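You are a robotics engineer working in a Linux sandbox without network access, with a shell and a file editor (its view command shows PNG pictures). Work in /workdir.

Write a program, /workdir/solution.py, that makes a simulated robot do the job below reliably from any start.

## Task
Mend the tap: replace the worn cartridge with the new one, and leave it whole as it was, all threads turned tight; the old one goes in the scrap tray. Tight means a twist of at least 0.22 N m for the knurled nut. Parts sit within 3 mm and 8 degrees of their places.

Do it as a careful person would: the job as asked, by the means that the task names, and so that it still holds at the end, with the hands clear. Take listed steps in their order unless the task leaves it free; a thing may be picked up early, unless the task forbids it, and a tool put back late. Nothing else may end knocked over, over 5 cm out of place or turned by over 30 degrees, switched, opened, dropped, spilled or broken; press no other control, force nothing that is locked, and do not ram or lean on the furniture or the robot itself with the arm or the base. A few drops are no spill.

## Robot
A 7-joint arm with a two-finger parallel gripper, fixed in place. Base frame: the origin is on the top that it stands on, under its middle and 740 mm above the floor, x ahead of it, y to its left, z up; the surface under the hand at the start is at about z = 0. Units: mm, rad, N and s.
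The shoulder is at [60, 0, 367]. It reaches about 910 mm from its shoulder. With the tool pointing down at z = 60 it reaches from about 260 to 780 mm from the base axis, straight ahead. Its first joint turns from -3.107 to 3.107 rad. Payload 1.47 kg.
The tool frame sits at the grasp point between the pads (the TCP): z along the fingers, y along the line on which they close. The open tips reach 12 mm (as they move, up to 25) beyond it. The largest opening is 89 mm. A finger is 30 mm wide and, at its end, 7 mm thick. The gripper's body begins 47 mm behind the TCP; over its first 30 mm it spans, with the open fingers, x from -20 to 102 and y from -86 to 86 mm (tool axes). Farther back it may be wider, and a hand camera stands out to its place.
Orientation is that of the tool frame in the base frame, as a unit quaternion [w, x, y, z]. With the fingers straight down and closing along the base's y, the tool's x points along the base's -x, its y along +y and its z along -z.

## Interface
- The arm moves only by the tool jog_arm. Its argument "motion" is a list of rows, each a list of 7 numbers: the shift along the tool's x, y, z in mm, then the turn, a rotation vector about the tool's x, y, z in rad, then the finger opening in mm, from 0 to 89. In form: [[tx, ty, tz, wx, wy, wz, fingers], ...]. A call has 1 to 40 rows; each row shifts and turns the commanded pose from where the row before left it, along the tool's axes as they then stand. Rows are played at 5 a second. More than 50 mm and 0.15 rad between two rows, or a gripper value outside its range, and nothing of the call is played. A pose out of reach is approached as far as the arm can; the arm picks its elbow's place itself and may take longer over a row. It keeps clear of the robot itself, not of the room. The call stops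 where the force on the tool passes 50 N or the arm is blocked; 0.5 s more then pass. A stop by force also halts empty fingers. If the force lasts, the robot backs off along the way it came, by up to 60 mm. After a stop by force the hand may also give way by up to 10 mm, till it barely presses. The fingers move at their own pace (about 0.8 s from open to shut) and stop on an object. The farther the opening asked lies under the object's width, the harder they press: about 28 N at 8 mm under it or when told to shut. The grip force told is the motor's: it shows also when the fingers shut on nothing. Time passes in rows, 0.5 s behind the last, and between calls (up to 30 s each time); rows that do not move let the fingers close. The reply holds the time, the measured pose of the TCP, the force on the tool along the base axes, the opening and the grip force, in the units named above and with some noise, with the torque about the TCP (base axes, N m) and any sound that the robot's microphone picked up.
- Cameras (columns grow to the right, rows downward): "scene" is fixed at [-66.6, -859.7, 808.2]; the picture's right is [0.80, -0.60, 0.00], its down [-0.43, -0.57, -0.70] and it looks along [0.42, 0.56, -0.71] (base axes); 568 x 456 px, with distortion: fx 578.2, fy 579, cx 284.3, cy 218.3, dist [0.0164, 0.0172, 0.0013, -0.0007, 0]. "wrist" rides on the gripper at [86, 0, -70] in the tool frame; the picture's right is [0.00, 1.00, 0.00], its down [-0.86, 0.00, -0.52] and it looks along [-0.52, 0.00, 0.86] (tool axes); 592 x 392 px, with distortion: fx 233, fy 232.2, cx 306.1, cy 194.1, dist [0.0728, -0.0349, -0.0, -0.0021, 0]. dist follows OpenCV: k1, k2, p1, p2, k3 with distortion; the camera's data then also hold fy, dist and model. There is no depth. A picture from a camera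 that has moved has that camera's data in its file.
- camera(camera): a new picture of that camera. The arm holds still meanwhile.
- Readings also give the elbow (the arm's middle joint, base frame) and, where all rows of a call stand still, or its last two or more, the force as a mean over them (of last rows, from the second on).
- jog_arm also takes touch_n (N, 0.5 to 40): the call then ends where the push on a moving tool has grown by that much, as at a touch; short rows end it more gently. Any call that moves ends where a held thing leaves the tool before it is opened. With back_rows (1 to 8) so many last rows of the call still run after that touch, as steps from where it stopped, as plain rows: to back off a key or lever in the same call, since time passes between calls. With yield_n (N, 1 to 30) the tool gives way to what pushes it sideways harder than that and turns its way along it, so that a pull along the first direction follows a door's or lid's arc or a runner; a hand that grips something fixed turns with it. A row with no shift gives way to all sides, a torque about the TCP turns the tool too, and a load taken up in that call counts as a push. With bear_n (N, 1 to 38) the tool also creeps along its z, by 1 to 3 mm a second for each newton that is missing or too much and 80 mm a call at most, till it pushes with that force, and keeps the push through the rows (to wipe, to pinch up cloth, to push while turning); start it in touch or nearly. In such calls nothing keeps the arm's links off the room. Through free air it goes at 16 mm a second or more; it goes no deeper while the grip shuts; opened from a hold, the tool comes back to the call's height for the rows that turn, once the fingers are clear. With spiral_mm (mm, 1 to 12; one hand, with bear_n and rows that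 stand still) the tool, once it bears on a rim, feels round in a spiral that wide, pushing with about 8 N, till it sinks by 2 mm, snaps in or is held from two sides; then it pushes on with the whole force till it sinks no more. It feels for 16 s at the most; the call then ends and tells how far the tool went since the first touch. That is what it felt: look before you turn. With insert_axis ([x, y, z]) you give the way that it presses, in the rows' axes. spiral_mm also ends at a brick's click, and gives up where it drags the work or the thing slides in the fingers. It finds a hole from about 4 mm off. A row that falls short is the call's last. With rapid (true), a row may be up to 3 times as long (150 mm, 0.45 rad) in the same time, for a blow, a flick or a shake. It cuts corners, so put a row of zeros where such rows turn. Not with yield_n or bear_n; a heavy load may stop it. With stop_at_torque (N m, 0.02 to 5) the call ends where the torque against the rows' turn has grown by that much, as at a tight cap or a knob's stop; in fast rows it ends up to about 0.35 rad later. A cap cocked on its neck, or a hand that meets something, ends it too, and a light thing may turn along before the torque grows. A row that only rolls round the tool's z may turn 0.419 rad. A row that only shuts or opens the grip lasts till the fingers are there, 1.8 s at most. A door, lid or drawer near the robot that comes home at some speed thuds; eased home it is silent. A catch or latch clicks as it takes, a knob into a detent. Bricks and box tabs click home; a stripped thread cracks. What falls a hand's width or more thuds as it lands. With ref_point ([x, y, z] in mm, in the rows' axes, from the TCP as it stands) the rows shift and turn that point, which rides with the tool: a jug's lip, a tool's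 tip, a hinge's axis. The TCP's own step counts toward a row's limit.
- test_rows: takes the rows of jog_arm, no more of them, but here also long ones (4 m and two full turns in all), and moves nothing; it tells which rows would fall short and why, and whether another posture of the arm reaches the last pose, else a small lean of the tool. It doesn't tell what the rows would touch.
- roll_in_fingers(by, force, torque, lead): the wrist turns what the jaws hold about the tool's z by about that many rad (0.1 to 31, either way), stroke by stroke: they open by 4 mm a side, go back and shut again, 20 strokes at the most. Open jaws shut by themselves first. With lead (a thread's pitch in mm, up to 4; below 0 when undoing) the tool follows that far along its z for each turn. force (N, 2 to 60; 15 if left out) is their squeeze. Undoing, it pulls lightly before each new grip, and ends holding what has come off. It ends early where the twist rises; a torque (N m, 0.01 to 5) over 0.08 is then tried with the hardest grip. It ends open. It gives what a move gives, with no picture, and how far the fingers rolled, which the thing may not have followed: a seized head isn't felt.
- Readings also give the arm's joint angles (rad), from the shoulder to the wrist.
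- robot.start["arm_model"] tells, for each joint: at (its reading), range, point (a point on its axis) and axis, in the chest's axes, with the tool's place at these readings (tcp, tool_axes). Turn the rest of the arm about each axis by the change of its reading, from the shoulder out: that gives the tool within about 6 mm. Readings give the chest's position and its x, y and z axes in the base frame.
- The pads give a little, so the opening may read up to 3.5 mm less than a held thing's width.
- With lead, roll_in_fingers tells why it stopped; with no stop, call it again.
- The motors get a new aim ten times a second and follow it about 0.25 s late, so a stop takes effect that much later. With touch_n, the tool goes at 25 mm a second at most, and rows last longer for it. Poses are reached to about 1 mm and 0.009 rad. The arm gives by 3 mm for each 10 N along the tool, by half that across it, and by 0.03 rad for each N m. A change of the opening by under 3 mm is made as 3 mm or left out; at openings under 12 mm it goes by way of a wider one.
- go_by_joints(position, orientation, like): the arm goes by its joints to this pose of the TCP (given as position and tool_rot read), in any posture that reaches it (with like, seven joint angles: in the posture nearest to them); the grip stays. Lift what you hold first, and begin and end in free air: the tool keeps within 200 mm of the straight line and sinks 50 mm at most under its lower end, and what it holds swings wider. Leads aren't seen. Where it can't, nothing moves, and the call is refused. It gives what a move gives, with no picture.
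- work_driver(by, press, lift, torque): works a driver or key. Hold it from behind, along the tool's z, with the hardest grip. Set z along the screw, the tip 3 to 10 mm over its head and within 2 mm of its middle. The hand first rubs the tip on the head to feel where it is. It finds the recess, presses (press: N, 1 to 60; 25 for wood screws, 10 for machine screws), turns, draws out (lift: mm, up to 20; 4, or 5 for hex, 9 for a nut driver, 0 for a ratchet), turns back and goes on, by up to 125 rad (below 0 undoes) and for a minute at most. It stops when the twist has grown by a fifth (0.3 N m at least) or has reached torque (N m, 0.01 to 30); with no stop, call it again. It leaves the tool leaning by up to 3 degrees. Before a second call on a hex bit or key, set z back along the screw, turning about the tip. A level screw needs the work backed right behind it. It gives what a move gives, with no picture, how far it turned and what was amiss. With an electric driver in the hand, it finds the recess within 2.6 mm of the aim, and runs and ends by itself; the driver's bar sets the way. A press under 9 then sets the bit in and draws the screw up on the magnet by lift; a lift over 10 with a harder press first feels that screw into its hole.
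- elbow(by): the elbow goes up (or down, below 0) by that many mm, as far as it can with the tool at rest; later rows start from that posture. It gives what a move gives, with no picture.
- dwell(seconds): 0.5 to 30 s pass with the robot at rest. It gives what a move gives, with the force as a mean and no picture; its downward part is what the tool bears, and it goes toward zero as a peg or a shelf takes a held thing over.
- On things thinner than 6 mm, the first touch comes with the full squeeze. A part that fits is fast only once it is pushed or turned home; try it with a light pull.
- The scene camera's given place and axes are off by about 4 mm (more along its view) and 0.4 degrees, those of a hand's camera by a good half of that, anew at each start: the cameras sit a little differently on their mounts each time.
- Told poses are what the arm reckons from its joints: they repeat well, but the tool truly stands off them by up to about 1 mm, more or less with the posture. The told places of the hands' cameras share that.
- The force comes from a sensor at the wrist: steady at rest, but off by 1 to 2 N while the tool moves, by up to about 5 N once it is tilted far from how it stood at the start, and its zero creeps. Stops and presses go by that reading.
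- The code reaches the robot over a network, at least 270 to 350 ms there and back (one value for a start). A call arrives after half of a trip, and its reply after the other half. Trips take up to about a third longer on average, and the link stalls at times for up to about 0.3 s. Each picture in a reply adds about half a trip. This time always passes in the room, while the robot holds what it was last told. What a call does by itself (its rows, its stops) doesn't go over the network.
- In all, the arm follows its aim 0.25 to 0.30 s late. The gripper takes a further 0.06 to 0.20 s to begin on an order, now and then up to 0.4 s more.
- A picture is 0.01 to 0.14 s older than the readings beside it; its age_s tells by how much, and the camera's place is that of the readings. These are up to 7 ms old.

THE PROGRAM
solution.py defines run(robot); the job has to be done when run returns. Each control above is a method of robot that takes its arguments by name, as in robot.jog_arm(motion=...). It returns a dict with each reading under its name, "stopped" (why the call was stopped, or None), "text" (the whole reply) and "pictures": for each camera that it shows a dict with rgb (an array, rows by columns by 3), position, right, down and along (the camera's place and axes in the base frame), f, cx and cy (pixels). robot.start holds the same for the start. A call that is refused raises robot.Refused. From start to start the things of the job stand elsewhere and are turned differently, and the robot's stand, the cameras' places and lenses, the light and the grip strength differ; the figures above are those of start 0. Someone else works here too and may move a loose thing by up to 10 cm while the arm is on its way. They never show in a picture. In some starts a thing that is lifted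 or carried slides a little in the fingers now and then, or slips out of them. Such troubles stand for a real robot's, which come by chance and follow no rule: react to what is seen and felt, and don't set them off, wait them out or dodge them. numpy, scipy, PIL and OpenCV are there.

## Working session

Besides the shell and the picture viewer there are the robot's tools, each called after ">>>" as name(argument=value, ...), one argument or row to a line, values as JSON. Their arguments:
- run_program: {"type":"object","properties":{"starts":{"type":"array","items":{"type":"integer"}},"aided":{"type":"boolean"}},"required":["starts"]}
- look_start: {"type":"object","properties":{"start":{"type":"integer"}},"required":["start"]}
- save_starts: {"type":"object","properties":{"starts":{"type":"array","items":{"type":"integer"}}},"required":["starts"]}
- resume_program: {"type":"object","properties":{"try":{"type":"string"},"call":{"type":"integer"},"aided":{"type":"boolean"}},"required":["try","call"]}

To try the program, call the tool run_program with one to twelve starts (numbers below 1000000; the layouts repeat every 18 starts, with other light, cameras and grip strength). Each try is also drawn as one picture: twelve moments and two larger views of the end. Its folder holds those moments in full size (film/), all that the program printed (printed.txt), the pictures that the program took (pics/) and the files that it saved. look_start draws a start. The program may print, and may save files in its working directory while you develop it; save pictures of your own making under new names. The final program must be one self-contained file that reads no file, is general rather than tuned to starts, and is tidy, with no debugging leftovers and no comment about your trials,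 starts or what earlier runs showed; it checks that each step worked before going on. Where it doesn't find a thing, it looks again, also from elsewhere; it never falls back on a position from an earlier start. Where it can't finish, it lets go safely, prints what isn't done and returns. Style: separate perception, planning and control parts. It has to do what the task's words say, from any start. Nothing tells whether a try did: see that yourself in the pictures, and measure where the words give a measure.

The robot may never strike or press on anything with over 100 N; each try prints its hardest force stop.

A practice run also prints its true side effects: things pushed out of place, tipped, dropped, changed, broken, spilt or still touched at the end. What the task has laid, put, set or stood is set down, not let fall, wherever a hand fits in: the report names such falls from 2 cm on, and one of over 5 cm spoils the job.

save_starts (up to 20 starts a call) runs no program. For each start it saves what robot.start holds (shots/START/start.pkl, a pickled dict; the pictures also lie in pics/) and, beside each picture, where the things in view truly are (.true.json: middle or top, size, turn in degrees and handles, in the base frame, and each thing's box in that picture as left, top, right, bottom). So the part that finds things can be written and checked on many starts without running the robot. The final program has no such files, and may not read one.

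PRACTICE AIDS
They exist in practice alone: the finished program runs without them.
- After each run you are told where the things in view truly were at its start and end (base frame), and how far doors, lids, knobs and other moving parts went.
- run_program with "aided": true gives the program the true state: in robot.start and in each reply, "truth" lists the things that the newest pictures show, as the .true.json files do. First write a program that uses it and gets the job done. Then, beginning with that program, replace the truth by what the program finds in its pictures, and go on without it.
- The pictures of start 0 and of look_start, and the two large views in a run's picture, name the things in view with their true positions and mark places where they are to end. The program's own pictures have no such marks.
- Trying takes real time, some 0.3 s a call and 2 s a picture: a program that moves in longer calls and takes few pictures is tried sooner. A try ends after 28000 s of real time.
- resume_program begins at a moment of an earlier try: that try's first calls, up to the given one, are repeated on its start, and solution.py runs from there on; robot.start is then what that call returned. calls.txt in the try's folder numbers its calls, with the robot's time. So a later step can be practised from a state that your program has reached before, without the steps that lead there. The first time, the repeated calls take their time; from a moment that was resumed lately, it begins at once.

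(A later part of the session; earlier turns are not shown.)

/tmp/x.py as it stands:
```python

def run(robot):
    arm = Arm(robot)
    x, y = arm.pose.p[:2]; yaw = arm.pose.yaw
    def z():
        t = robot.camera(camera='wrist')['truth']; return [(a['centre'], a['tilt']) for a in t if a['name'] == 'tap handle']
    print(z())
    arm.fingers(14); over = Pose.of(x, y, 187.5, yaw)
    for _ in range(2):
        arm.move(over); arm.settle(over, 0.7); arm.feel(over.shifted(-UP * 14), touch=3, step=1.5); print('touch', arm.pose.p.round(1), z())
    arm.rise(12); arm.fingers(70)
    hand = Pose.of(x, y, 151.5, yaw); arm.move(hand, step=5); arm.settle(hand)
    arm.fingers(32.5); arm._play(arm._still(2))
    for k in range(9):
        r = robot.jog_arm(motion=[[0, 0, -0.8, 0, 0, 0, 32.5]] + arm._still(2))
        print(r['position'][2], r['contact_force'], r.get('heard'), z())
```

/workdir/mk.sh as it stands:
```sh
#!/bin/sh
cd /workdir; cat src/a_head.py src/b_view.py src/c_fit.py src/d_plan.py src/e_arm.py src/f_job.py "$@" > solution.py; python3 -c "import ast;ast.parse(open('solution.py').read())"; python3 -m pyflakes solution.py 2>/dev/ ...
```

```bash
cd /workdir; cat src/a_head.py src/e_arm.py; cat dev/hook.py
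```

```text
"""Mend a single-lever tap: swap the worn cartridge for the new one.

Perception finds the tap, the tray and the loose parts, planning chooses places and hand
poses, control moves the arm, and Job strings the steps together and checks each of them.
Lengths are in mm, angles in rad, forces in N, all in the base frame unless said otherwise.
"""
from contextlib import suppress
from dataclasses import dataclass, replace
from functools import cache, cached_property
from itertools import combinations, product

import cv2
import numpy as np
from scipy import ndimage
from scipy.optimize import least_squares
from scipy.signal import fftconvolve
from scipy.spatial.transform import Rotation

# ======================================================================================
# The things of the job
# ======================================================================================

UP = np.array([0.0, 0.0, 1.0])
BOARD_HALF = np.array([44.6, 139.6])    # along and across the lever
BOARD_TOP = 21.4
SPOUT_YAW = np.radians(120)             # from the lever
SPOUT_LINE = [[0, 0, 52], [170, 0, 122], [190, 0, 112], [197, 0, 92]]
TRAY_HALF = np.array([65.0, 50.0])
TRAY_FLOOR, TRAY_RIM = 4.0, 25.0
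THREAD_PITCH = 1.5
NUT_TORQUE = 0.33                       # N m; tight is 0.22 or more
DOT_OFFSET, DOT_HEIGHT = 6.0, 28.2      # the blue and the red dot on the handle
SOCKET_HALF = 5.0                       # the square hole in its foot
LEVER = np.array([[24.0, 0.0, 20.2], [74.0, 0.0, 28.5]])      # the middle line of its lever
LEVER_HALF = np.array([0.0, 8.0, 3.0])
WAIST = 17.0                            # how far from its foot a fallen part is taken
LEANING = 0.25                          # a part that is tilted by more has fallen over


@dataclass(frozen=True)
class Part:
    name: str
    radius: float       # of its foot
    height: float
    width: float        # where the fingers take it
    opening: float      # of the fingers before they take it
    hold: float         # height of the TCP over its foot when it is held
    home: float         # height of its foot on the whole tap
    entry: float        # height of its foot where it first meets the tap
    rest: float         # height of its foot when it is put on, but not yet pressed or screwed home
    steady: float       # let go with no more tilt than this, it settles on its foot
    profile: tuple      # radii and heights of the corners of its round body, anticlockwise


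HANDLE = Part("handle", 20.0, 32.0, 40.0, 70.0, 29.5, 122.0, 138.0, 123.5, 0.65,
              ((0, 0), (20, 0), (20, 24), (17, 28), (0, 28)))
DOME = Part("dome cover", 26.5, 28.0, 53.0, 80.0, 27.0, 90.0, 110.0, 91.5, 0.65,
            ((24.3, 0), (26.8, 0), (26.8, 19.8), (18.7, 28), (12.85, 28), (24.3, 19)))
NUT = Part("knurled nut", 23.0, 16.0, 46.0, 72.0, 26.5, 92.0, 108.0, 96.7, 0.65,
           ((20.5, 0), (23.5, 0), (23.5, 16), (12.3, 16), (12.3, 11), (20.5, 11)))
WORN = Part("worn cartridge", 16.5, 66.0, 24.0, 50.0, 62.0, 72.0, 102.0, 72.0, 0.15,
            ((0, 0), (16.5, 0), (16.5, 32), (12, 32), (12, 45), (6, 45), (6, 66), (0, 66)))
NEW = replace(WORN, name="new cartridge")
HUB = replace(HANDLE, name="handle without its lever")
CARTRIDGES = (WORN, NEW)


def wrap(angle):
    return (angle + np.pi) % (2 * np.pi) - np.pi


def turn_z(angle):
    return Rotation.from_rotvec([0, 0, angle]).as_matrix()


def turn_y(angle):
    return Rotation.from_rotvec([0, angle, 0]).as_matrix()


@dataclass(frozen=True, eq=False)
class Pose:
    """A frame.

    A part's origin is the middle of its foot, z its axis, and x runs along its lever or lug.
    The hand's origin is the TCP, x points to its camera and z from the fingers to the wrist.
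    """
    p: np.ndarray
    R: np.ndarray

    @staticmethod
    def of(x, y, z, yaw=0.0, pitch=0.0):
        return Pose(np.array([x, y, z], float), turn_z(yaw) @ turn_y(pitch))

    @property
    def yaw(self):
        return np.arctan2(-self.R[0, 1], self.R[1, 1])

    @property
    def pitch(self):
        return np.arctan2(-self.R[2, 0], self.R[2, 2])

    @property
    def tilt(self):
        return np.arccos(np.clip(self.R[2, 2], -1, 1))

    def at(self, points):
        return np.asarray(points, float) @ self.R.T + self.p

    def local(self, points):
        return (np.asarray(points, float) - self.p) @ self.R

    def __matmul__(self, other):
        return Pose(self.at(other.p), self.R @ other.R)

    def inverse(self):
        return Pose(-self.p @ self.R, self.R.T)

    def shifted(self, shift):
        return Pose(self.p + shift, self.R)

    def nudged(self, change):
        """Shifted by change[:3] and turned by change[3:], both in its own axes."""
        return self @ Pose(np.asarray(change[:3], float), Rotation.from_rotvec(change[3:]).as_matrix())


# ======================================================================================
# Control
# ======================================================================================

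FLIP = np.array([1.0, -1.0, -1.0])      # between the hand's axes and the robot's tool axes
SLIPPED, SHORT, BALKED = "left the tool", "out of reach", "near the robot's body"
SQUEEZE = 7.5                           # by how much the fingers are told to close beyond a part's width


class Trouble(Exception):
    """A step did not work."""


class Unreached(Trouble):
    """The arm cannot get to a pose."""


class Missed(Trouble):
    """The fingers did not get a part."""

    def __init__(self, part, how="was not where the fingers reached for it"):
        super().__init__(f"the {part.name} {how}")
        self.part = part


class Dropped(Missed):
    """The held part has left the fingers."""

    def __init__(self, part):
        super().__init__(part, "slipped out of the fingers")


class Arm:
    """Moves the hand between poses, and notices when it is stopped or loses what it holds."""

    def __init__(self, robot):
        self.robot = robot
        self.opening = 89.0
        self.holding = None
        self.sounds = []
        self._note(robot.start)
        self.mount = self.pose.inverse() @ told_camera(robot.start["pictures"]["wrist"])

    def _note(self, reply):
        w, x, y, z = reply["tool_rot"]
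        self.pose = Pose(np.array(reply["position"], float), Rotation.from_quat([x, y, z, w]).as_matrix() * FLIP)
        self.gap = reply["finger_gap"]
        self.joints, self.elbow = reply["joint angles"], np.array(reply["elbow"], float)
        self.roll = self.joints[6]
        self.stopped = reply["stopped"] or SHORT * any(key.startswith(SHORT) for key in reply)
        if reply.get("heard"):
            self.sounds.append(str(reply["heard"]))
        if self.holding and (SLIPPED in self.stopped or self.gap < self.opening + 2.5):
            part, self.holding = self.holding, None
            raise Dropped(part)
        return self.stopped

    def heard(self, sound):
        """Whether that sound came since the last time of asking."""
        sounds, self.sounds = self.sounds, []
        return any(sound in text for text in sounds)

    def look(self, camera="wrist"):
        picture = self.robot.camera(camera=camera)["pictures"][camera]
        return View(picture, self.pose @ self.mount, self.pose) if camera == "wrist" else View(picture, told_camera(picture))

    def _rows(self, poses):
        rows, before = [], self.pose
        for pose in poses:
            step = before.inverse() @ pose
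            turn = Rotation.from_matrix(step.R).as_rotvec()
            rows.append([*map(float, step.p * FLIP), *map(float, turn * FLIP), self.opening])
            before = pose
        return rows

    def _play(self, rows, **options):
        for first in range(0, len(rows), 40):
            if self._note(self.robot.jog_arm(motion=rows[first:first + 40], **options)):
                break
        return self.stopped

    def _still(self, count=1):
        return [[0, 0, 0, 0, 0, 0, self.opening]] * count

    def reaches(self, poses):
        sparse = poses[::-1][::int(np.ceil(len(poses) / 30))][::-1]
        return not self.robot.test_rows(motion=self._rows(sparse)).get("would fall short")

    def _go(self, poses, step, **options):
        """Plays the way through the poses. It goes on where empty fingers come off a thing or the arm only balks."""
        for _ in range(8):
            poses = [pose for start, goal in zip([self.pose] + poses, poses) for pose in line(start, goal, step)]
            stop = self._play(self._rows(poses) + self._still(), **options)
            if SLIPPED not in stop and BALKED not in stop:
                break
            poses, step = poses[np.argmin([np.linalg.norm(pose.p - self.pose.p) for pose in poses]):], min(step, 12.0)
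        return stop

    def follow(self, poses):
        """Goes through the poses and comes to rest."""
        stop = self._go(poses, 45.0)
        if stop and stop != SHORT:
            raise Trouble(f"the arm was {stop.split(';')[0]}")
        if stop and np.linalg.norm(self.pose.p - poses[-1].p) > 10:
            raise Unreached("a pose is out of the arm's reach")

    def move(self, goal, step=30.0):
        self.follow(line(self.pose, goal, step))

    def rise(self, by, step=20.0):
        self.follow([drawn_in(pose) for pose in line(self.pose, self.pose.shifted(UP * by), step)])

    def straighten(self):
        if abs(self.pose.pitch) > 0.05:
            self.follow([drawn_in(pose) for pose in line(self.pose, level(self.pose), 30.0)])

    @property
    def elbow_aside(self):
        return abs((self.elbow - SHOULDER) @ turn_z(heading(self.pose.p))[:, 1]) > 120

    @property
    def twisted(self):
        """Whether the forearm has turned over, as it may after the hand leant steeply."""
        return abs(self.joints[4]) > 1.7

    def raise_elbow(self):
        self._note(self.robot.elbow(by=300))

    def untwist(self, goal):
        """Goes to a pose in the arm's usual posture; the hand swings, so it has to be high over the table."""
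        x, y, z, w = Rotation.from_matrix(goal.R * FLIP).as_quat()
        like = [heading(goal.p), -0.3, 0.0, 2.2, 0.0, 1.2, wrist_roll(goal)]
        with suppress(self.robot.Refused):
            self._note(self.robot.go_by_joints(position=goal.p.tolist(), orientation=[w, x, y, z], like=like))

    def feel(self, goal, touch, step=5.0, **options):
        """Goes straight toward the goal until it touches something; tells whether it did."""
        return bool(self._go([goal], step, touch_n=touch, **options))

    def settle(self, goal, tolerance=0.35):
        """Creeps the last bit onto a pose."""
        for _ in range(5):
            miss = goal.p - self.pose.p
            if np.hypot(*miss[:2]) < tolerance and abs(miss[2]) < 0.8 and abs(wrap(goal.yaw - self.pose.yaw)) < 0.012:
                break
            self.move(goal)

    def fingers(self, opening):
        self.opening = float(min(opening, 89))
        self._play(self._still())

    def grip(self, part, width):
        """Shuts the fingers on a part where it has about that width."""
        self.fingers(width - SQUEEZE)
        self._play(self._still(2))
        if abs(self.gap - width) > 4:
            raise Missed(part)
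        self.holding = part

    def comes_up(self, part):
        """Tries the part between the fingers with a light pull."""
        self.fingers(part.width - SQUEEZE)
        self._play(self._still(2))
        return not self.feel(self.pose.shifted(UP * 8), touch=8, step=1.0)

    def release(self, opening):
        self.holding = None
        self.fingers(opening)

    def press(self, force):
        """Pushes down with the fingertips, and lifts them off again."""
        self._play(self._still(10), bear_n=force)
        self._play(self._rows(line(self.pose, self.pose.shifted(UP * 10), 5.0)) + self._still())

    def wiggle(self, turn):
        """Turns the held part about the hand's axis while it bears lightly on what is under it."""
        count = int(np.ceil(abs(turn) / 0.02))
        self._play([[0, 0, 0, 0, 0, -turn / count, self.opening]] * count, bear_n=5, yield_n=1.5, stop_at_torque=0.3)

    def swivel(self, point, turn):
        """Turns the held part slowly about the upright through a point, up to a stop; returns how far it went."""
        axis, start = Pose.of(*point), self.pose
        angles = np.linspace(0, turn, int(abs(turn) / 0.012) + 2)[1:]
        poses = [axis @ Pose.of(0, 0, 0, angle) @ axis.inverse() @ start for angle in angles]
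        self._play(self._rows(poses), stop_at_torque=0.08)
        return wrap(self.pose.yaw - start.yaw)

    def feel_round(self):
        """Lets a held part that bears on a rim find its way in."""
        self._play(self._still(5), bear_n=9, spiral_mm=3)

    def screw(self, turn, force, torque):
        """Turns the nut between the jaws, clockwise if turn is above 0; returns why it stopped."""
        lead = float(np.sign(turn) * THREAD_PITCH)
        return self._note(self.robot.roll_in_fingers(by=turn, force=force, torque=torque, lead=lead))


import builtins as _b, pickle as _pk, sys as _sys, time as _time, traceback as _tb
np.set_printoptions(precision=1, suppress=True, linewidth=200)
_log = open('log.txt', 'w')
def _p(*a): _b.print(*a, file=_log, flush=True)
def print(*a): _p('PRINT', *a); _b.print(*a)
_S = dict(n=0, truth={}, t=0, depth=0, calls=0, job=None)
_NAMES = {'handle': 'tap handle'}
def _true(part):
    t = _S['truth'].get(_NAMES.get(part.name, part.name))
    if not t: return None
    c = np.array(t['centre'], float); y = np.radians(t['yaw'] - 90); f = np.array([np.cos(y), np.sin(y), 0])
    c -= f * (27.5 if part is HANDLE else 1.5 if part in CARTRIDGES else 0); c[2] -= part.height / 2
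    return Pose.of(*c, y), t['tilt']
def _err(part, pose):
    t = _true(part)
    if t is None or pose is None: return ''
    return 'err %s %.0fdeg tilt %s' % (_S['job'].arm.pose.R.T @ (pose.p - t[0].p), np.degrees(wrap(pose.yaw - t[0].yaw)), t[1])
_note0 = Arm._note
def _note(self, reply):
    _S['t'] = reply['t']; _S['last'] = reply
    if reply['stopped']: _p('  ' * _S['depth'] + '| stop:', reply['stopped'].replace('the force on the tool changed by as much as was asked','TOUCH').split(';')[0][:70], np.array(reply['position']), np.array(reply['contact_force']), reply['finger_gap'])
    for k in reply:
        if k.startswith('out of') and reply[k] != 'row 1': _p('  ' * _S['depth'] + '| SHORT', reply[k], np.array(reply['position']))
    if reply.get('heard') : _p('  ' * _S['depth'] + '| heard:', reply['heard'])
    return _note0(self, reply)
Arm._note = _note
_look0 = Arm.look
def _look(self, camera='wrist'):
    f = _sys._getframe(1)
    while f.f_code.co_name in ('look', '<listcomp>', '_w', 'look_from'): f = f.f_back
    rep = self.robot.camera(camera=camera); rb = self.robot; self.robot = type('R', (), dict(camera=lambda s, camera: rep))(); v = _look0(self, camera); self.robot = rb; _S['n'] += 1
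    _S['truth'] = {t['name']: t for t in rep.get('truth') or []}
    d = dict(rep['pictures'][camera]); d['rgb'] = cv2.imencode('.png', np.asarray(d['rgb']))[1]
    j = _S['job']
    d.update(hand=(self.pose.p, self.pose.R), camera=(v.camera.p, v.camera.R), truth=rep.get('truth'), gap=self.gap, holding=self.holding and self.holding.name,
             tap=j.plan.tap and (j.plan.tap.p, j.plan.tap.R), places={k.name: (q.p, q.R) for k, q in j.plan.places.items()}, held=j.held and (j.held.p, j.held.R))
    _pk.dump(d, open('%03d_%s.pkl' % (_S['n'], f.f_code.co_name), 'wb'))
    return v
Arm.look = _look
_fit0 = fit_part
def fit_part(view, part, pose, spread, **k):
    r = _fit0(view, part, pose, spread, **k)
    if _sys._getframe(1).f_code.co_name != '<listcomp>' and not _sys._getframe(1).f_code.co_name.startswith('find_'):
        _p('  ' * _S['depth'] + '| #%d fit' % _S['n'], part.name, 'sup %.2f' % r[1], 'moved', r[0].p - pose.p, 'tilt %.1f' % np.degrees(r[0].tilt), _err(part, r[0]))
    return r
_find0 = find_part
def find_part(view, part, *a):
    r = _find0(view, part, *a); _p('  ' * _S['depth'] + '| #%d find' % _S['n'], part.name, a[1:], 'sup %.2f' % r[1], r[0] and r[0].p, _err(part, r[0])); return r
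_slide0 = find_slide
def find_slide(view, part, pose):
    r = _slide0(view, part, pose); _p('  ' * _S['depth'] + '| #%d slide' % _S['n'], part.name, 'sup %.2f' % r[1], 'moved', view.hand.R.T @ (r[0].p - pose.p), 'tilt %.1f' % np.degrees(r[0].tilt), _err(part, r[0])); return r
_car0 = Planner.carriages
def _car(self, *a):
    r = _car0(self, *a)
    if _sys._getframe(2).f_code.co_name == 'travel': _p('  ' * _S['depth'] + '| way', ' '.join('%d,%d,%d' % tuple(self.tap.local((q @ a[-1]).p)) for q in r[0]))
    return r
Planner.carriages = _car
_body0 = find_body
def find_body(views, part, point):
    r = _body0(views, part, point); t = _S['truth'].get(_NAMES.get(part.name, part.name))
    _p('  ' * _S['depth'] + '| #%d body' % (_S['n'] - 2), part.name, point, 'sup %.2f tilt %.0f' % (r[1], np.degrees(r[0].tilt)), 'TRUE', t and (t['tilt'], r[0].at(UP * part.height / 2) - t['centre'])); return r
_str0 = find_strays
def find_strays(*a):
    r = _str0(*a); t = _S['truth'].get(_NAMES.get(a[1].name, a[1].name)); _p('  ' * _S['depth'] + '| #%d strays' % _S['n'], r[:4, :2].round().tolist(), 'TRUE', t and t['centre']); return r
_lug0 = find_lug
def find_lug(*a):
    r = _lug0(*a); _p('  ' * _S['depth'] + '| #%d lug %.2f' % (_S['n'], r[1]), _err(NEW, r[0])); return r
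def _show(x):
    if isinstance(x, Pose): return '%s y%.0f p%.0f r%.1f' % (x.p, np.degrees(x.yaw), np.degrees(x.pitch), wrist_roll(x))
    return x.name if isinstance(x, Part) else repr(x)[:30] if isinstance(x, (bool, float, str, int)) else ''
def _wrap(cls, name):
    fn = getattr(cls, name)
    def _w(self, *a, **k):
        if cls is Job: _S['job'] = self
        _p('  ' * _S['depth'] + '%s t=%.0f' % (name, _S['t']), *map(_show, a)); _S['depth'] += 1
        try:
            r = fn(self, *a, **k)
            if _show(r): _p('  ' * _S['depth'] + '->', _show(r))
            if name == 'note_grip': _p('  ' * _S['depth'] + 'held', _show(self.held), 'gap', self.arm.gap)
            if name == 'travel' and abs(self.arm.roll - wrist_roll(self.arm.pose)) > 0.5: _p('  ' * _S['depth'] + 'ROLL', self.arm.roll, _S['last']['elbow'])
            return r
        except Exception as e:
            _p('  ' * _S['depth'] + 'RAISED', type(e).__name__, e); raise
        finally: _S['depth'] -= 1
    setattr(cls, name, _w)
for _n, _f in list(vars(Job).items()):
    if callable(_f) and _n not in ('__init__', 'look', 'route', 'above', 'descend', 'is_on_tap', 'attempt', 'limber', 'look_from', 'leads', 'sightings'): _wrap(Job, _n)
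for _n in ('wiggle', 'feel_round', 'press', 'untwist', 'swivel', 'raise_elbow'): _wrap(Arm, _n)
_run0 = run
def run(robot):
    try: _run0(robot)
    except Exception: _p(_tb.format_exc()); _b.print('EXC', _tb.format_exc()[-250:])
    _b.print('t', _S['t'], 'looks', _S['n'], 'cpu %.0f' % _time.process_time())
```

```bash
cd /workdir; sed -i 's/^    arm = Arm(robot)$/    robot.start = robot.camera(camera="wrist"); arm = Arm(robot)/' /tmp/x.py; ./mk.sh /tmp/x.py; tail -12 runs/049_start248/calls.txt; tail -12 runs/049_start238/calls.txt; grep -n "heard" runs/04[389]*/log.txt | awk -F: '{print $1, $3 $4}' | sed 's/  */ /g' | cut -c1-150 | head -120
```

```text
235 695.9 s jog_arm
236 697.6 s jog_arm
237 699.4 s jog_arm
238 700.7 s jog_arm
239 703.6 s jog_arm
240 706.4 s jog_arm
241 707.9 s jog_arm
242 709.1 s jog_arm
243 710.8 s jog_arm
244 711.0 s camera
245 712.7 s jog_arm
246 714.4 s jog_arm
227 691.2 s jog_arm
228 692.8 s jog_arm
229 694.4 s jog_arm
230 695.7 s jog_arm
231 698.5 s jog_arm
232 701.4 s jog_arm
233 702.8 s jog_arm
234 704.0 s jog_arm
235 705.7 s jog_arm
236 706.1 s camera
237 707.5 s jog_arm
238 709.2 s jog_arm
runs/043_start207/log.txt | heard pop
runs/043_start207/log.txt | heard pop
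runs/043_start207/log.txt | heard snap
runs/043_start207/log.txt | heard snap
runs/043_start225/log.txt | heard pop
runs/043_start225/log.txt | heard pop
runs/043_start225/log.txt | heard snap
runs/043_start225/log.txt | heard snap
runs/043_start227/log.txt | heard pop
runs/043_start227/log.txt | heard pop
runs/043_start227/log.txt | heard snap
runs/043_start227/log.txt | heard snap
runs/043_start228/log.txt | heard pop
runs/043_start228/log.txt | heard pop
runs/043_start228/log.txt | heard thud
runs/043_start228/log.txt | heard snap
runs/043_start228/log.txt | heard snap
runs/043_start229/log.txt | heard pop
runs/043_start229/log.txt | heard pop
runs/043_start229/log.txt | heard snap
runs/043_start229/log.txt | heard snap
runs/043_start230/log.txt | heard pop
runs/043_start230/log.txt | heard pop
runs/043_start230/log.txt | heard snap
runs/043_start230/log.txt | heard snap
runs/043_start231/log.txt | heard pop
runs/043_start231/log.txt | heard pop
runs/043_start231/log.txt | heard snap
runs/043_start231/log.txt | heard snap
runs/043_start232/log.txt | heard pop
runs/043_start232/log.txt | heard pop
runs/043_start232/log.txt | heard snap
runs/043_start232/log.txt | heard snap
runs/043_start233/log.txt | heard pop
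runs/043_start233/log.txt | heard pop
runs/043_start233/log.txt | heard snap
runs/043_start233/log.txt | heard snap
runs/043_start234/log.txt | heard pop
runs/043_start234/log.txt | heard pop
runs/043_start234/log.txt | heard snap
runs/043_start234/log.txt | heard snap
runs/043_start235/log.txt | heard pop
runs/043_start235/log.txt | heard pop
runs/043_start235/log.txt | heard snap
runs/043_start235/log.txt | heard snap
runs/043_start236/log.txt | heard pop
runs/043_start236/log.txt | heard pop
runs/043_start236/log.txt | heard snap
runs/043_start236/log.txt | heard snap
runs/048_start231/log.txt | heard pop
runs/048_start231/log.txt | heard pop
runs/048_start231/log.txt | heard snap
runs/048_start231/log.txt | heard snap
runs/048_start237/log.txt | heard pop
runs/048_start237/log.txt | heard pop
runs/048_start237/log.txt | heard snap
runs/048_start237/log.txt | heard snap
runs/048_start238/log.txt | heard pop
runs/048_start238/log.txt | heard pop
runs/048_start238/log.txt | heard thud
runs/048_start238/log.txt | heard thud
runs/048_start238/log.txt | heard snap
runs/048_start238/log.txt | heard snap
runs/048_start239/log.txt | heard pop
runs/048_start239/log.txt | heard pop
runs/048_start239/log.txt | heard snap
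runs/048_start239/log.txt | heard snap
runs/048_start240/log.txt | heard pop
runs/048_start240/log.txt | heard pop
runs/048_start240/log.txt | heard snap
runs/048_start240/log.txt | heard snap
runs/048_start241/log.txt | heard pop
runs/048_start241/log.txt | heard pop
runs/048_start241/log.txt | heard snap
runs/048_start241/log.txt | heard snap
runs/048_start242/log.txt | heard pop
runs/048_start242/log.txt | heard pop
runs/048_start242/log.txt | heard snap
runs/048_start242/log.txt | heard snap
runs/048_start242/log.txt | heard pop
runs/048_start242/log.txt | heard snap
runs/048_start243/log.txt | heard pop
runs/048_start243/log.txt | heard pop
runs/048_start243/log.txt | heard snap
runs/048_start244/log.txt | heard pop
runs/048_start244/log.txt | heard pop
runs/048_start244/log.txt | heard snap
runs/048_start244/log.txt | heard snap
runs/048_start245/log.txt | heard pop
runs/048_start245/log.txt | heard pop
runs/048_start245/log.txt | heard snap
runs/048_start245/log.txt | heard snap
runs/048_start246/log.txt | heard pop
runs/048_start246/log.txt | heard pop
runs/048_start246/log.txt | heard snap
runs/048_start246/log.txt | heard snap
runs/048_start247/log.txt | heard pop
runs/048_start247/log.txt | heard pop
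runs/048_start247/log.txt | heard snap
runs/048_start247/log.txt | heard snap
runs/049_start238/log.txt | heard pop
runs/049_start238/log.txt | heard pop
runs/049_start238/log.txt | heard snap
runs/049_start238/log.txt | heard snap
runs/049_start243/log.txt | heard pop
runs/049_start243/log.txt | heard pop
runs/049_start243/log.txt | heard snap
runs/049_start243/log.txt | heard snap
runs/049_start248/log.txt | heard pop
runs/049_start248/log.txt | heard pop
runs/049_start248/log.txt | heard snap
runs/049_start248/log.txt | heard snap
runs/049_start249/log.txt | heard pop
runs/049_start249/log.txt | heard pop
runs/049_start249/log.txt | heard snap
runs/049_start249/log.txt | heard snap
runs/049_start250/log.txt | heard pop
runs/049_start250/log.txt | heard pop
runs/049_start250/log.txt | heard snap
runs/049_start250/log.txt | heard snap
```

>>> resume_program(
  try="049_start248",
  call=246,
  aided=true,
)

```text
start 248: the program crashed; ended at 715 s after 1 calls; force stops 0; side effects: none; picture: runs/052_start248/film.png
truly, at the start (base frame, mm): new cartridge middle [278.0, -158.0, 33.0], turned 60.0 degrees; dome cover middle [442.0, -18.0, 104.0], turned -135.0 degrees; tap handle middle [423.0, 2.0, 138.0], turned -135.0 degrees; scrap top [680.0, 165.0, 4.0], turned -119.0 degrees
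truly, at the end (base frame, mm): dome cover middle [442.0, -18.0, 104.0], turned -166.0 degrees; tap handle middle [423.0, 2.0, 139.0], turned -135.0 degrees; worn cartridge middle [671.0, 182.0, 37.0], turned 16.0 degrees; scrap top [680.0, 165.0, 4.0], turned -119.0 degrees; tap leaflet middle [794.0, -3.0, 133.0], turned -131.0 degrees; scrap tray middle [680.0, 165.0, 13.0], turned -119.0 degrees
Traceback (most recent call last):
  File "solution.py", line 1988, in run
    robot.start = robot.camera(camera="wrist"); arm = Arm(robot)
                                                      ~~~^^^^^^^
  File "solution.py", line 1250, in __init__
    self._note(robot.start)
    ~~~~~~~~~~^^^^^^^^^^^^^
  File "solution.py", line 1254, in _note
    w, x, y, z = reply["tool_rot"]
                 ~~~~~^^^^^^^^^^^^
KeyError: 'tool_rot'
```

```bash
cd /workdir; sed -i 's/^    robot.start = robot.camera(camera="wrist"); arm = Arm(robot)$/    robot.start = {**robot.start, "pictures": robot.camera(camera="wrist")["pictures"]}; arm = Arm(robot)/' /tmp/x.py; ./mk.sh /tmp/x.py; tail -40 runs/049_start248/log.txt
```

```text
    | stop: stopped in row 7: TOUCH [441.4 -18.1 144.1] [-1.   0.1  0.6] 28.5
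    press t=644 24
      | heard: snap
    height_on_tap t=652 dome cover
      | #47 fit dome cover sup 0.75 moved [0.  0.  0.1] tilt 0.0 err [-0.4  0.3  0.1] 31deg tilt 0
      -> np.float64(0.05201782816024547
  press_on t=652 handle
    put_on t=652 handle
      take_loose t=652 handle
        take_standing t=652 handle
          choose t=652 
            -> [340.1  79.9  29.5] y11 p-0 r0.1
          travel t=654 [340.1  79.9 150. ] y11 p-0 r0.1
          | #48 fit handle sup 0.69 moved [-0.  -0.3 -0. ] tilt 0.0 err [-0.6 -0.4  0. ] -0deg tilt 0
          | #49 fit handle sup 0.79 moved [ 0.1  0.8 -0. ] tilt 0.0 err [-0.3  0.4  0. ] 1deg tilt 0
          | #50 fit handle sup 0.70 moved [-0.1 -0.1 -0. ] tilt 0.0 err [-0.4  0.3  0. ] -0deg tilt 0
          note_grip t=665 handle [340.   80.3   0. ] y-165 p0 r-3.1
            | #51 fit handle sup 0.81 moved [-0.2 -0.3 -0. ] tilt 0.0 err [-0.7  0.2  0. ] -0deg tilt 0
            | #51 fit handle sup 0.84 moved [-0.5 -0.2 -0.4] tilt 0.1 err [-1.3  0.2 -0.4] -0deg tilt 0
            held [ -0.6  -0.2 -29.7] y179 p-0 r0.0 gap 39.8
          -> True
      travel t=672 [442.1 -17.8 184.7] y-44 p-0 r0.7
        | way 135,2,42 129,1,42 123,1,48 116,0,66 110,0,66 104,0,66 97,0,66 91,0,66 88,0,96 84,0,126 70,0,141 56,0,156 28,0,156 0,0,156 0,0,154
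      check_hold t=678
        | #52 slide handle sup 0.84 moved [-0.3  0.3 -0.3] tilt 0.4 err [-1.   0.4 -0.6] 1deg tilt 0
      check_hold t=680
        | #53 slide handle sup 0.82 moved [-0.1  0.3 -0.2] tilt 0.2 err [-1.6 -0.3 -1.3] 0deg tilt 0
      sink t=688 handle
        | stop: stopped in row 26: TOUCH [442.1 -17.8 152.8] [-2.  -0.2  0.5] 39.8
        check_hold t=694
          | #54 slide handle sup 0.89 moved [-0.3  0.3 -0.3] tilt 0.2 err [-1.3 -0.5 -1.6] 0deg tilt 0
        -> [441.6 -17.7 123.1] y135 p-0 r-2.4
    | stop: stopped in row 10: TOUCH [442.  -18.2 176.5] [-1.  -0.2  0.4] 13.7
    press t=704 24
      | heard: snap
    height_on_tap t=711 handle
      | #55 fit handle sup 0.84 moved [ 0.  -0.   0.1] tilt 0.0 err [-0.4 -0.7 -0.9] -0deg tilt 0
      -> np.float64(0.11379851323111723
  let_go t=711
PRINT The tap is mended.
```

>>> resume_program(
  try="049_start248",
  call=246,
  aided=true,
)

```text
start 248: the program ran to its end; ended at 755 s after 32 calls; force stops 0; side effects: fx handle is still touched; picture: runs/053_start248/film.png
truly, at the start (base frame, mm): new cartridge middle [278.0, -158.0, 33.0], turned 60.0 degrees; dome cover middle [442.0, -18.0, 104.0], turned -135.0 degrees; tap handle middle [423.0, 2.0, 138.0], turned -135.0 degrees; scrap top [680.0, 165.0, 4.0], turned -119.0 degrees
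truly, at the end (base frame, mm): new cartridge middle [441.0, -17.0, 105.0], turned -135.0 degrees; dome cover middle [442.0, -18.0, 104.0], turned -166.0 degrees; tap handle middle [423.0, 1.0, 145.0], turned -135.0 degrees; worn cartridge middle [671.0, 182.0, 37.0], turned 16.0 degrees; scrap top [680.0, 165.0, 4.0], turned -119.0 degrees; scrap tray middle [680.0, 165.0, 13.0], turned -119.0 degrees; tap leaflet middle [794.0, -3.0, 133.0], turned -131.0 degrees
[([423.0, 2.0, 139.0], 0)]
touch [441.3 -18.3 175.4] [([423.0, 2.0, 138.0], 0)]
touch [441.5 -17.3 175.1] [([423.0, 2.0, 138.0], 0)]
152.0 [2.1, -0.4, -3.9] None [([423.0, 2.0, 138.0], 0)]
152.0 [2.0, -0.2, -3.6] None [([423.0, 2.0, 138.0], 0)]
152.1 [3.4, -0.6, -6.5] None [([423.0, 2.0, 138.0], 0)]
152.1 [4.9, -0.7, -9.5] None [([423.0, 2.0, 138.0], 0)]
155.7 [-0.1, -0.5, -1.3] pop [([423.0, 1.0, 142.0], 0)]
156.4 [-0.7, -0.3, -1.2] None [([423.0, 1.0, 143.0], 0)]
157.2 [-0.6, -0.1, -0.9] None [([423.0, 1.0, 144.0], 0)]
158.1 [-0.4, -0.4, -1.4] None [([423.0, 1.0, 144.0], 0)]
158.7 [-0.5, 0.0, -1.3] None [([423.0, 1.0, 145.0], 0)]
```

```bash
cd /workdir; tail -16 runs/048_start242/log.txt; grep -h "heard" runs/*/log.txt | sed 's/^ *//' | sort | uniq -c; grep -l "pop" runs/*/log.txt | while read f; do echo $(grep -h "heard" $f | sed 's/.*heard: //' | grep -v thud | tr '\n' ' '); done | sort | uniq -c
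```

```text
        | #53 slide handle sup 0.93 moved [1.7 0.2 1.1] tilt 0.3 err [-1.2 -0.3  0.7] -1deg tilt 1
      sink t=698 handle
        | stop: stopped in row 27: TOUCH [550.4 274.5 152.8] [-0.3 -0.1  1.9] 39.6
        check_hold t=704
          | #54 slide handle sup 0.86 moved [ 0.2 -0.   0.2] tilt 0.4 err [-0.6  0.1  0.7] -1deg tilt 1
        -> [550.4 275.3 124.7] y-90 p0 r2.1
    | stop: stopped in row 10: TOUCH [549.8 275.1 177.1] [-0.2  0.   1.7] 14.5
    press t=713 24
      | heard: snap
      | heard: pop
    | heard: snap
    height_on_tap t=720 handle
      | #55 fit handle sup 0.38 moved [ 0.  -0.   1.1] tilt 0.0 err [-0.4  0.9  1.1] -0deg tilt 0
      -> np.float64(1.1034934434122476)
  let_go t=720
PRINT The tap is mended.
    226 | heard: pop
    145 | heard: snap
     15 | heard: thud
     12 
      9 pop
     34 pop pop
      4 pop pop snap
     69 pop pop snap snap
      1 pop pop snap snap pop snap
```

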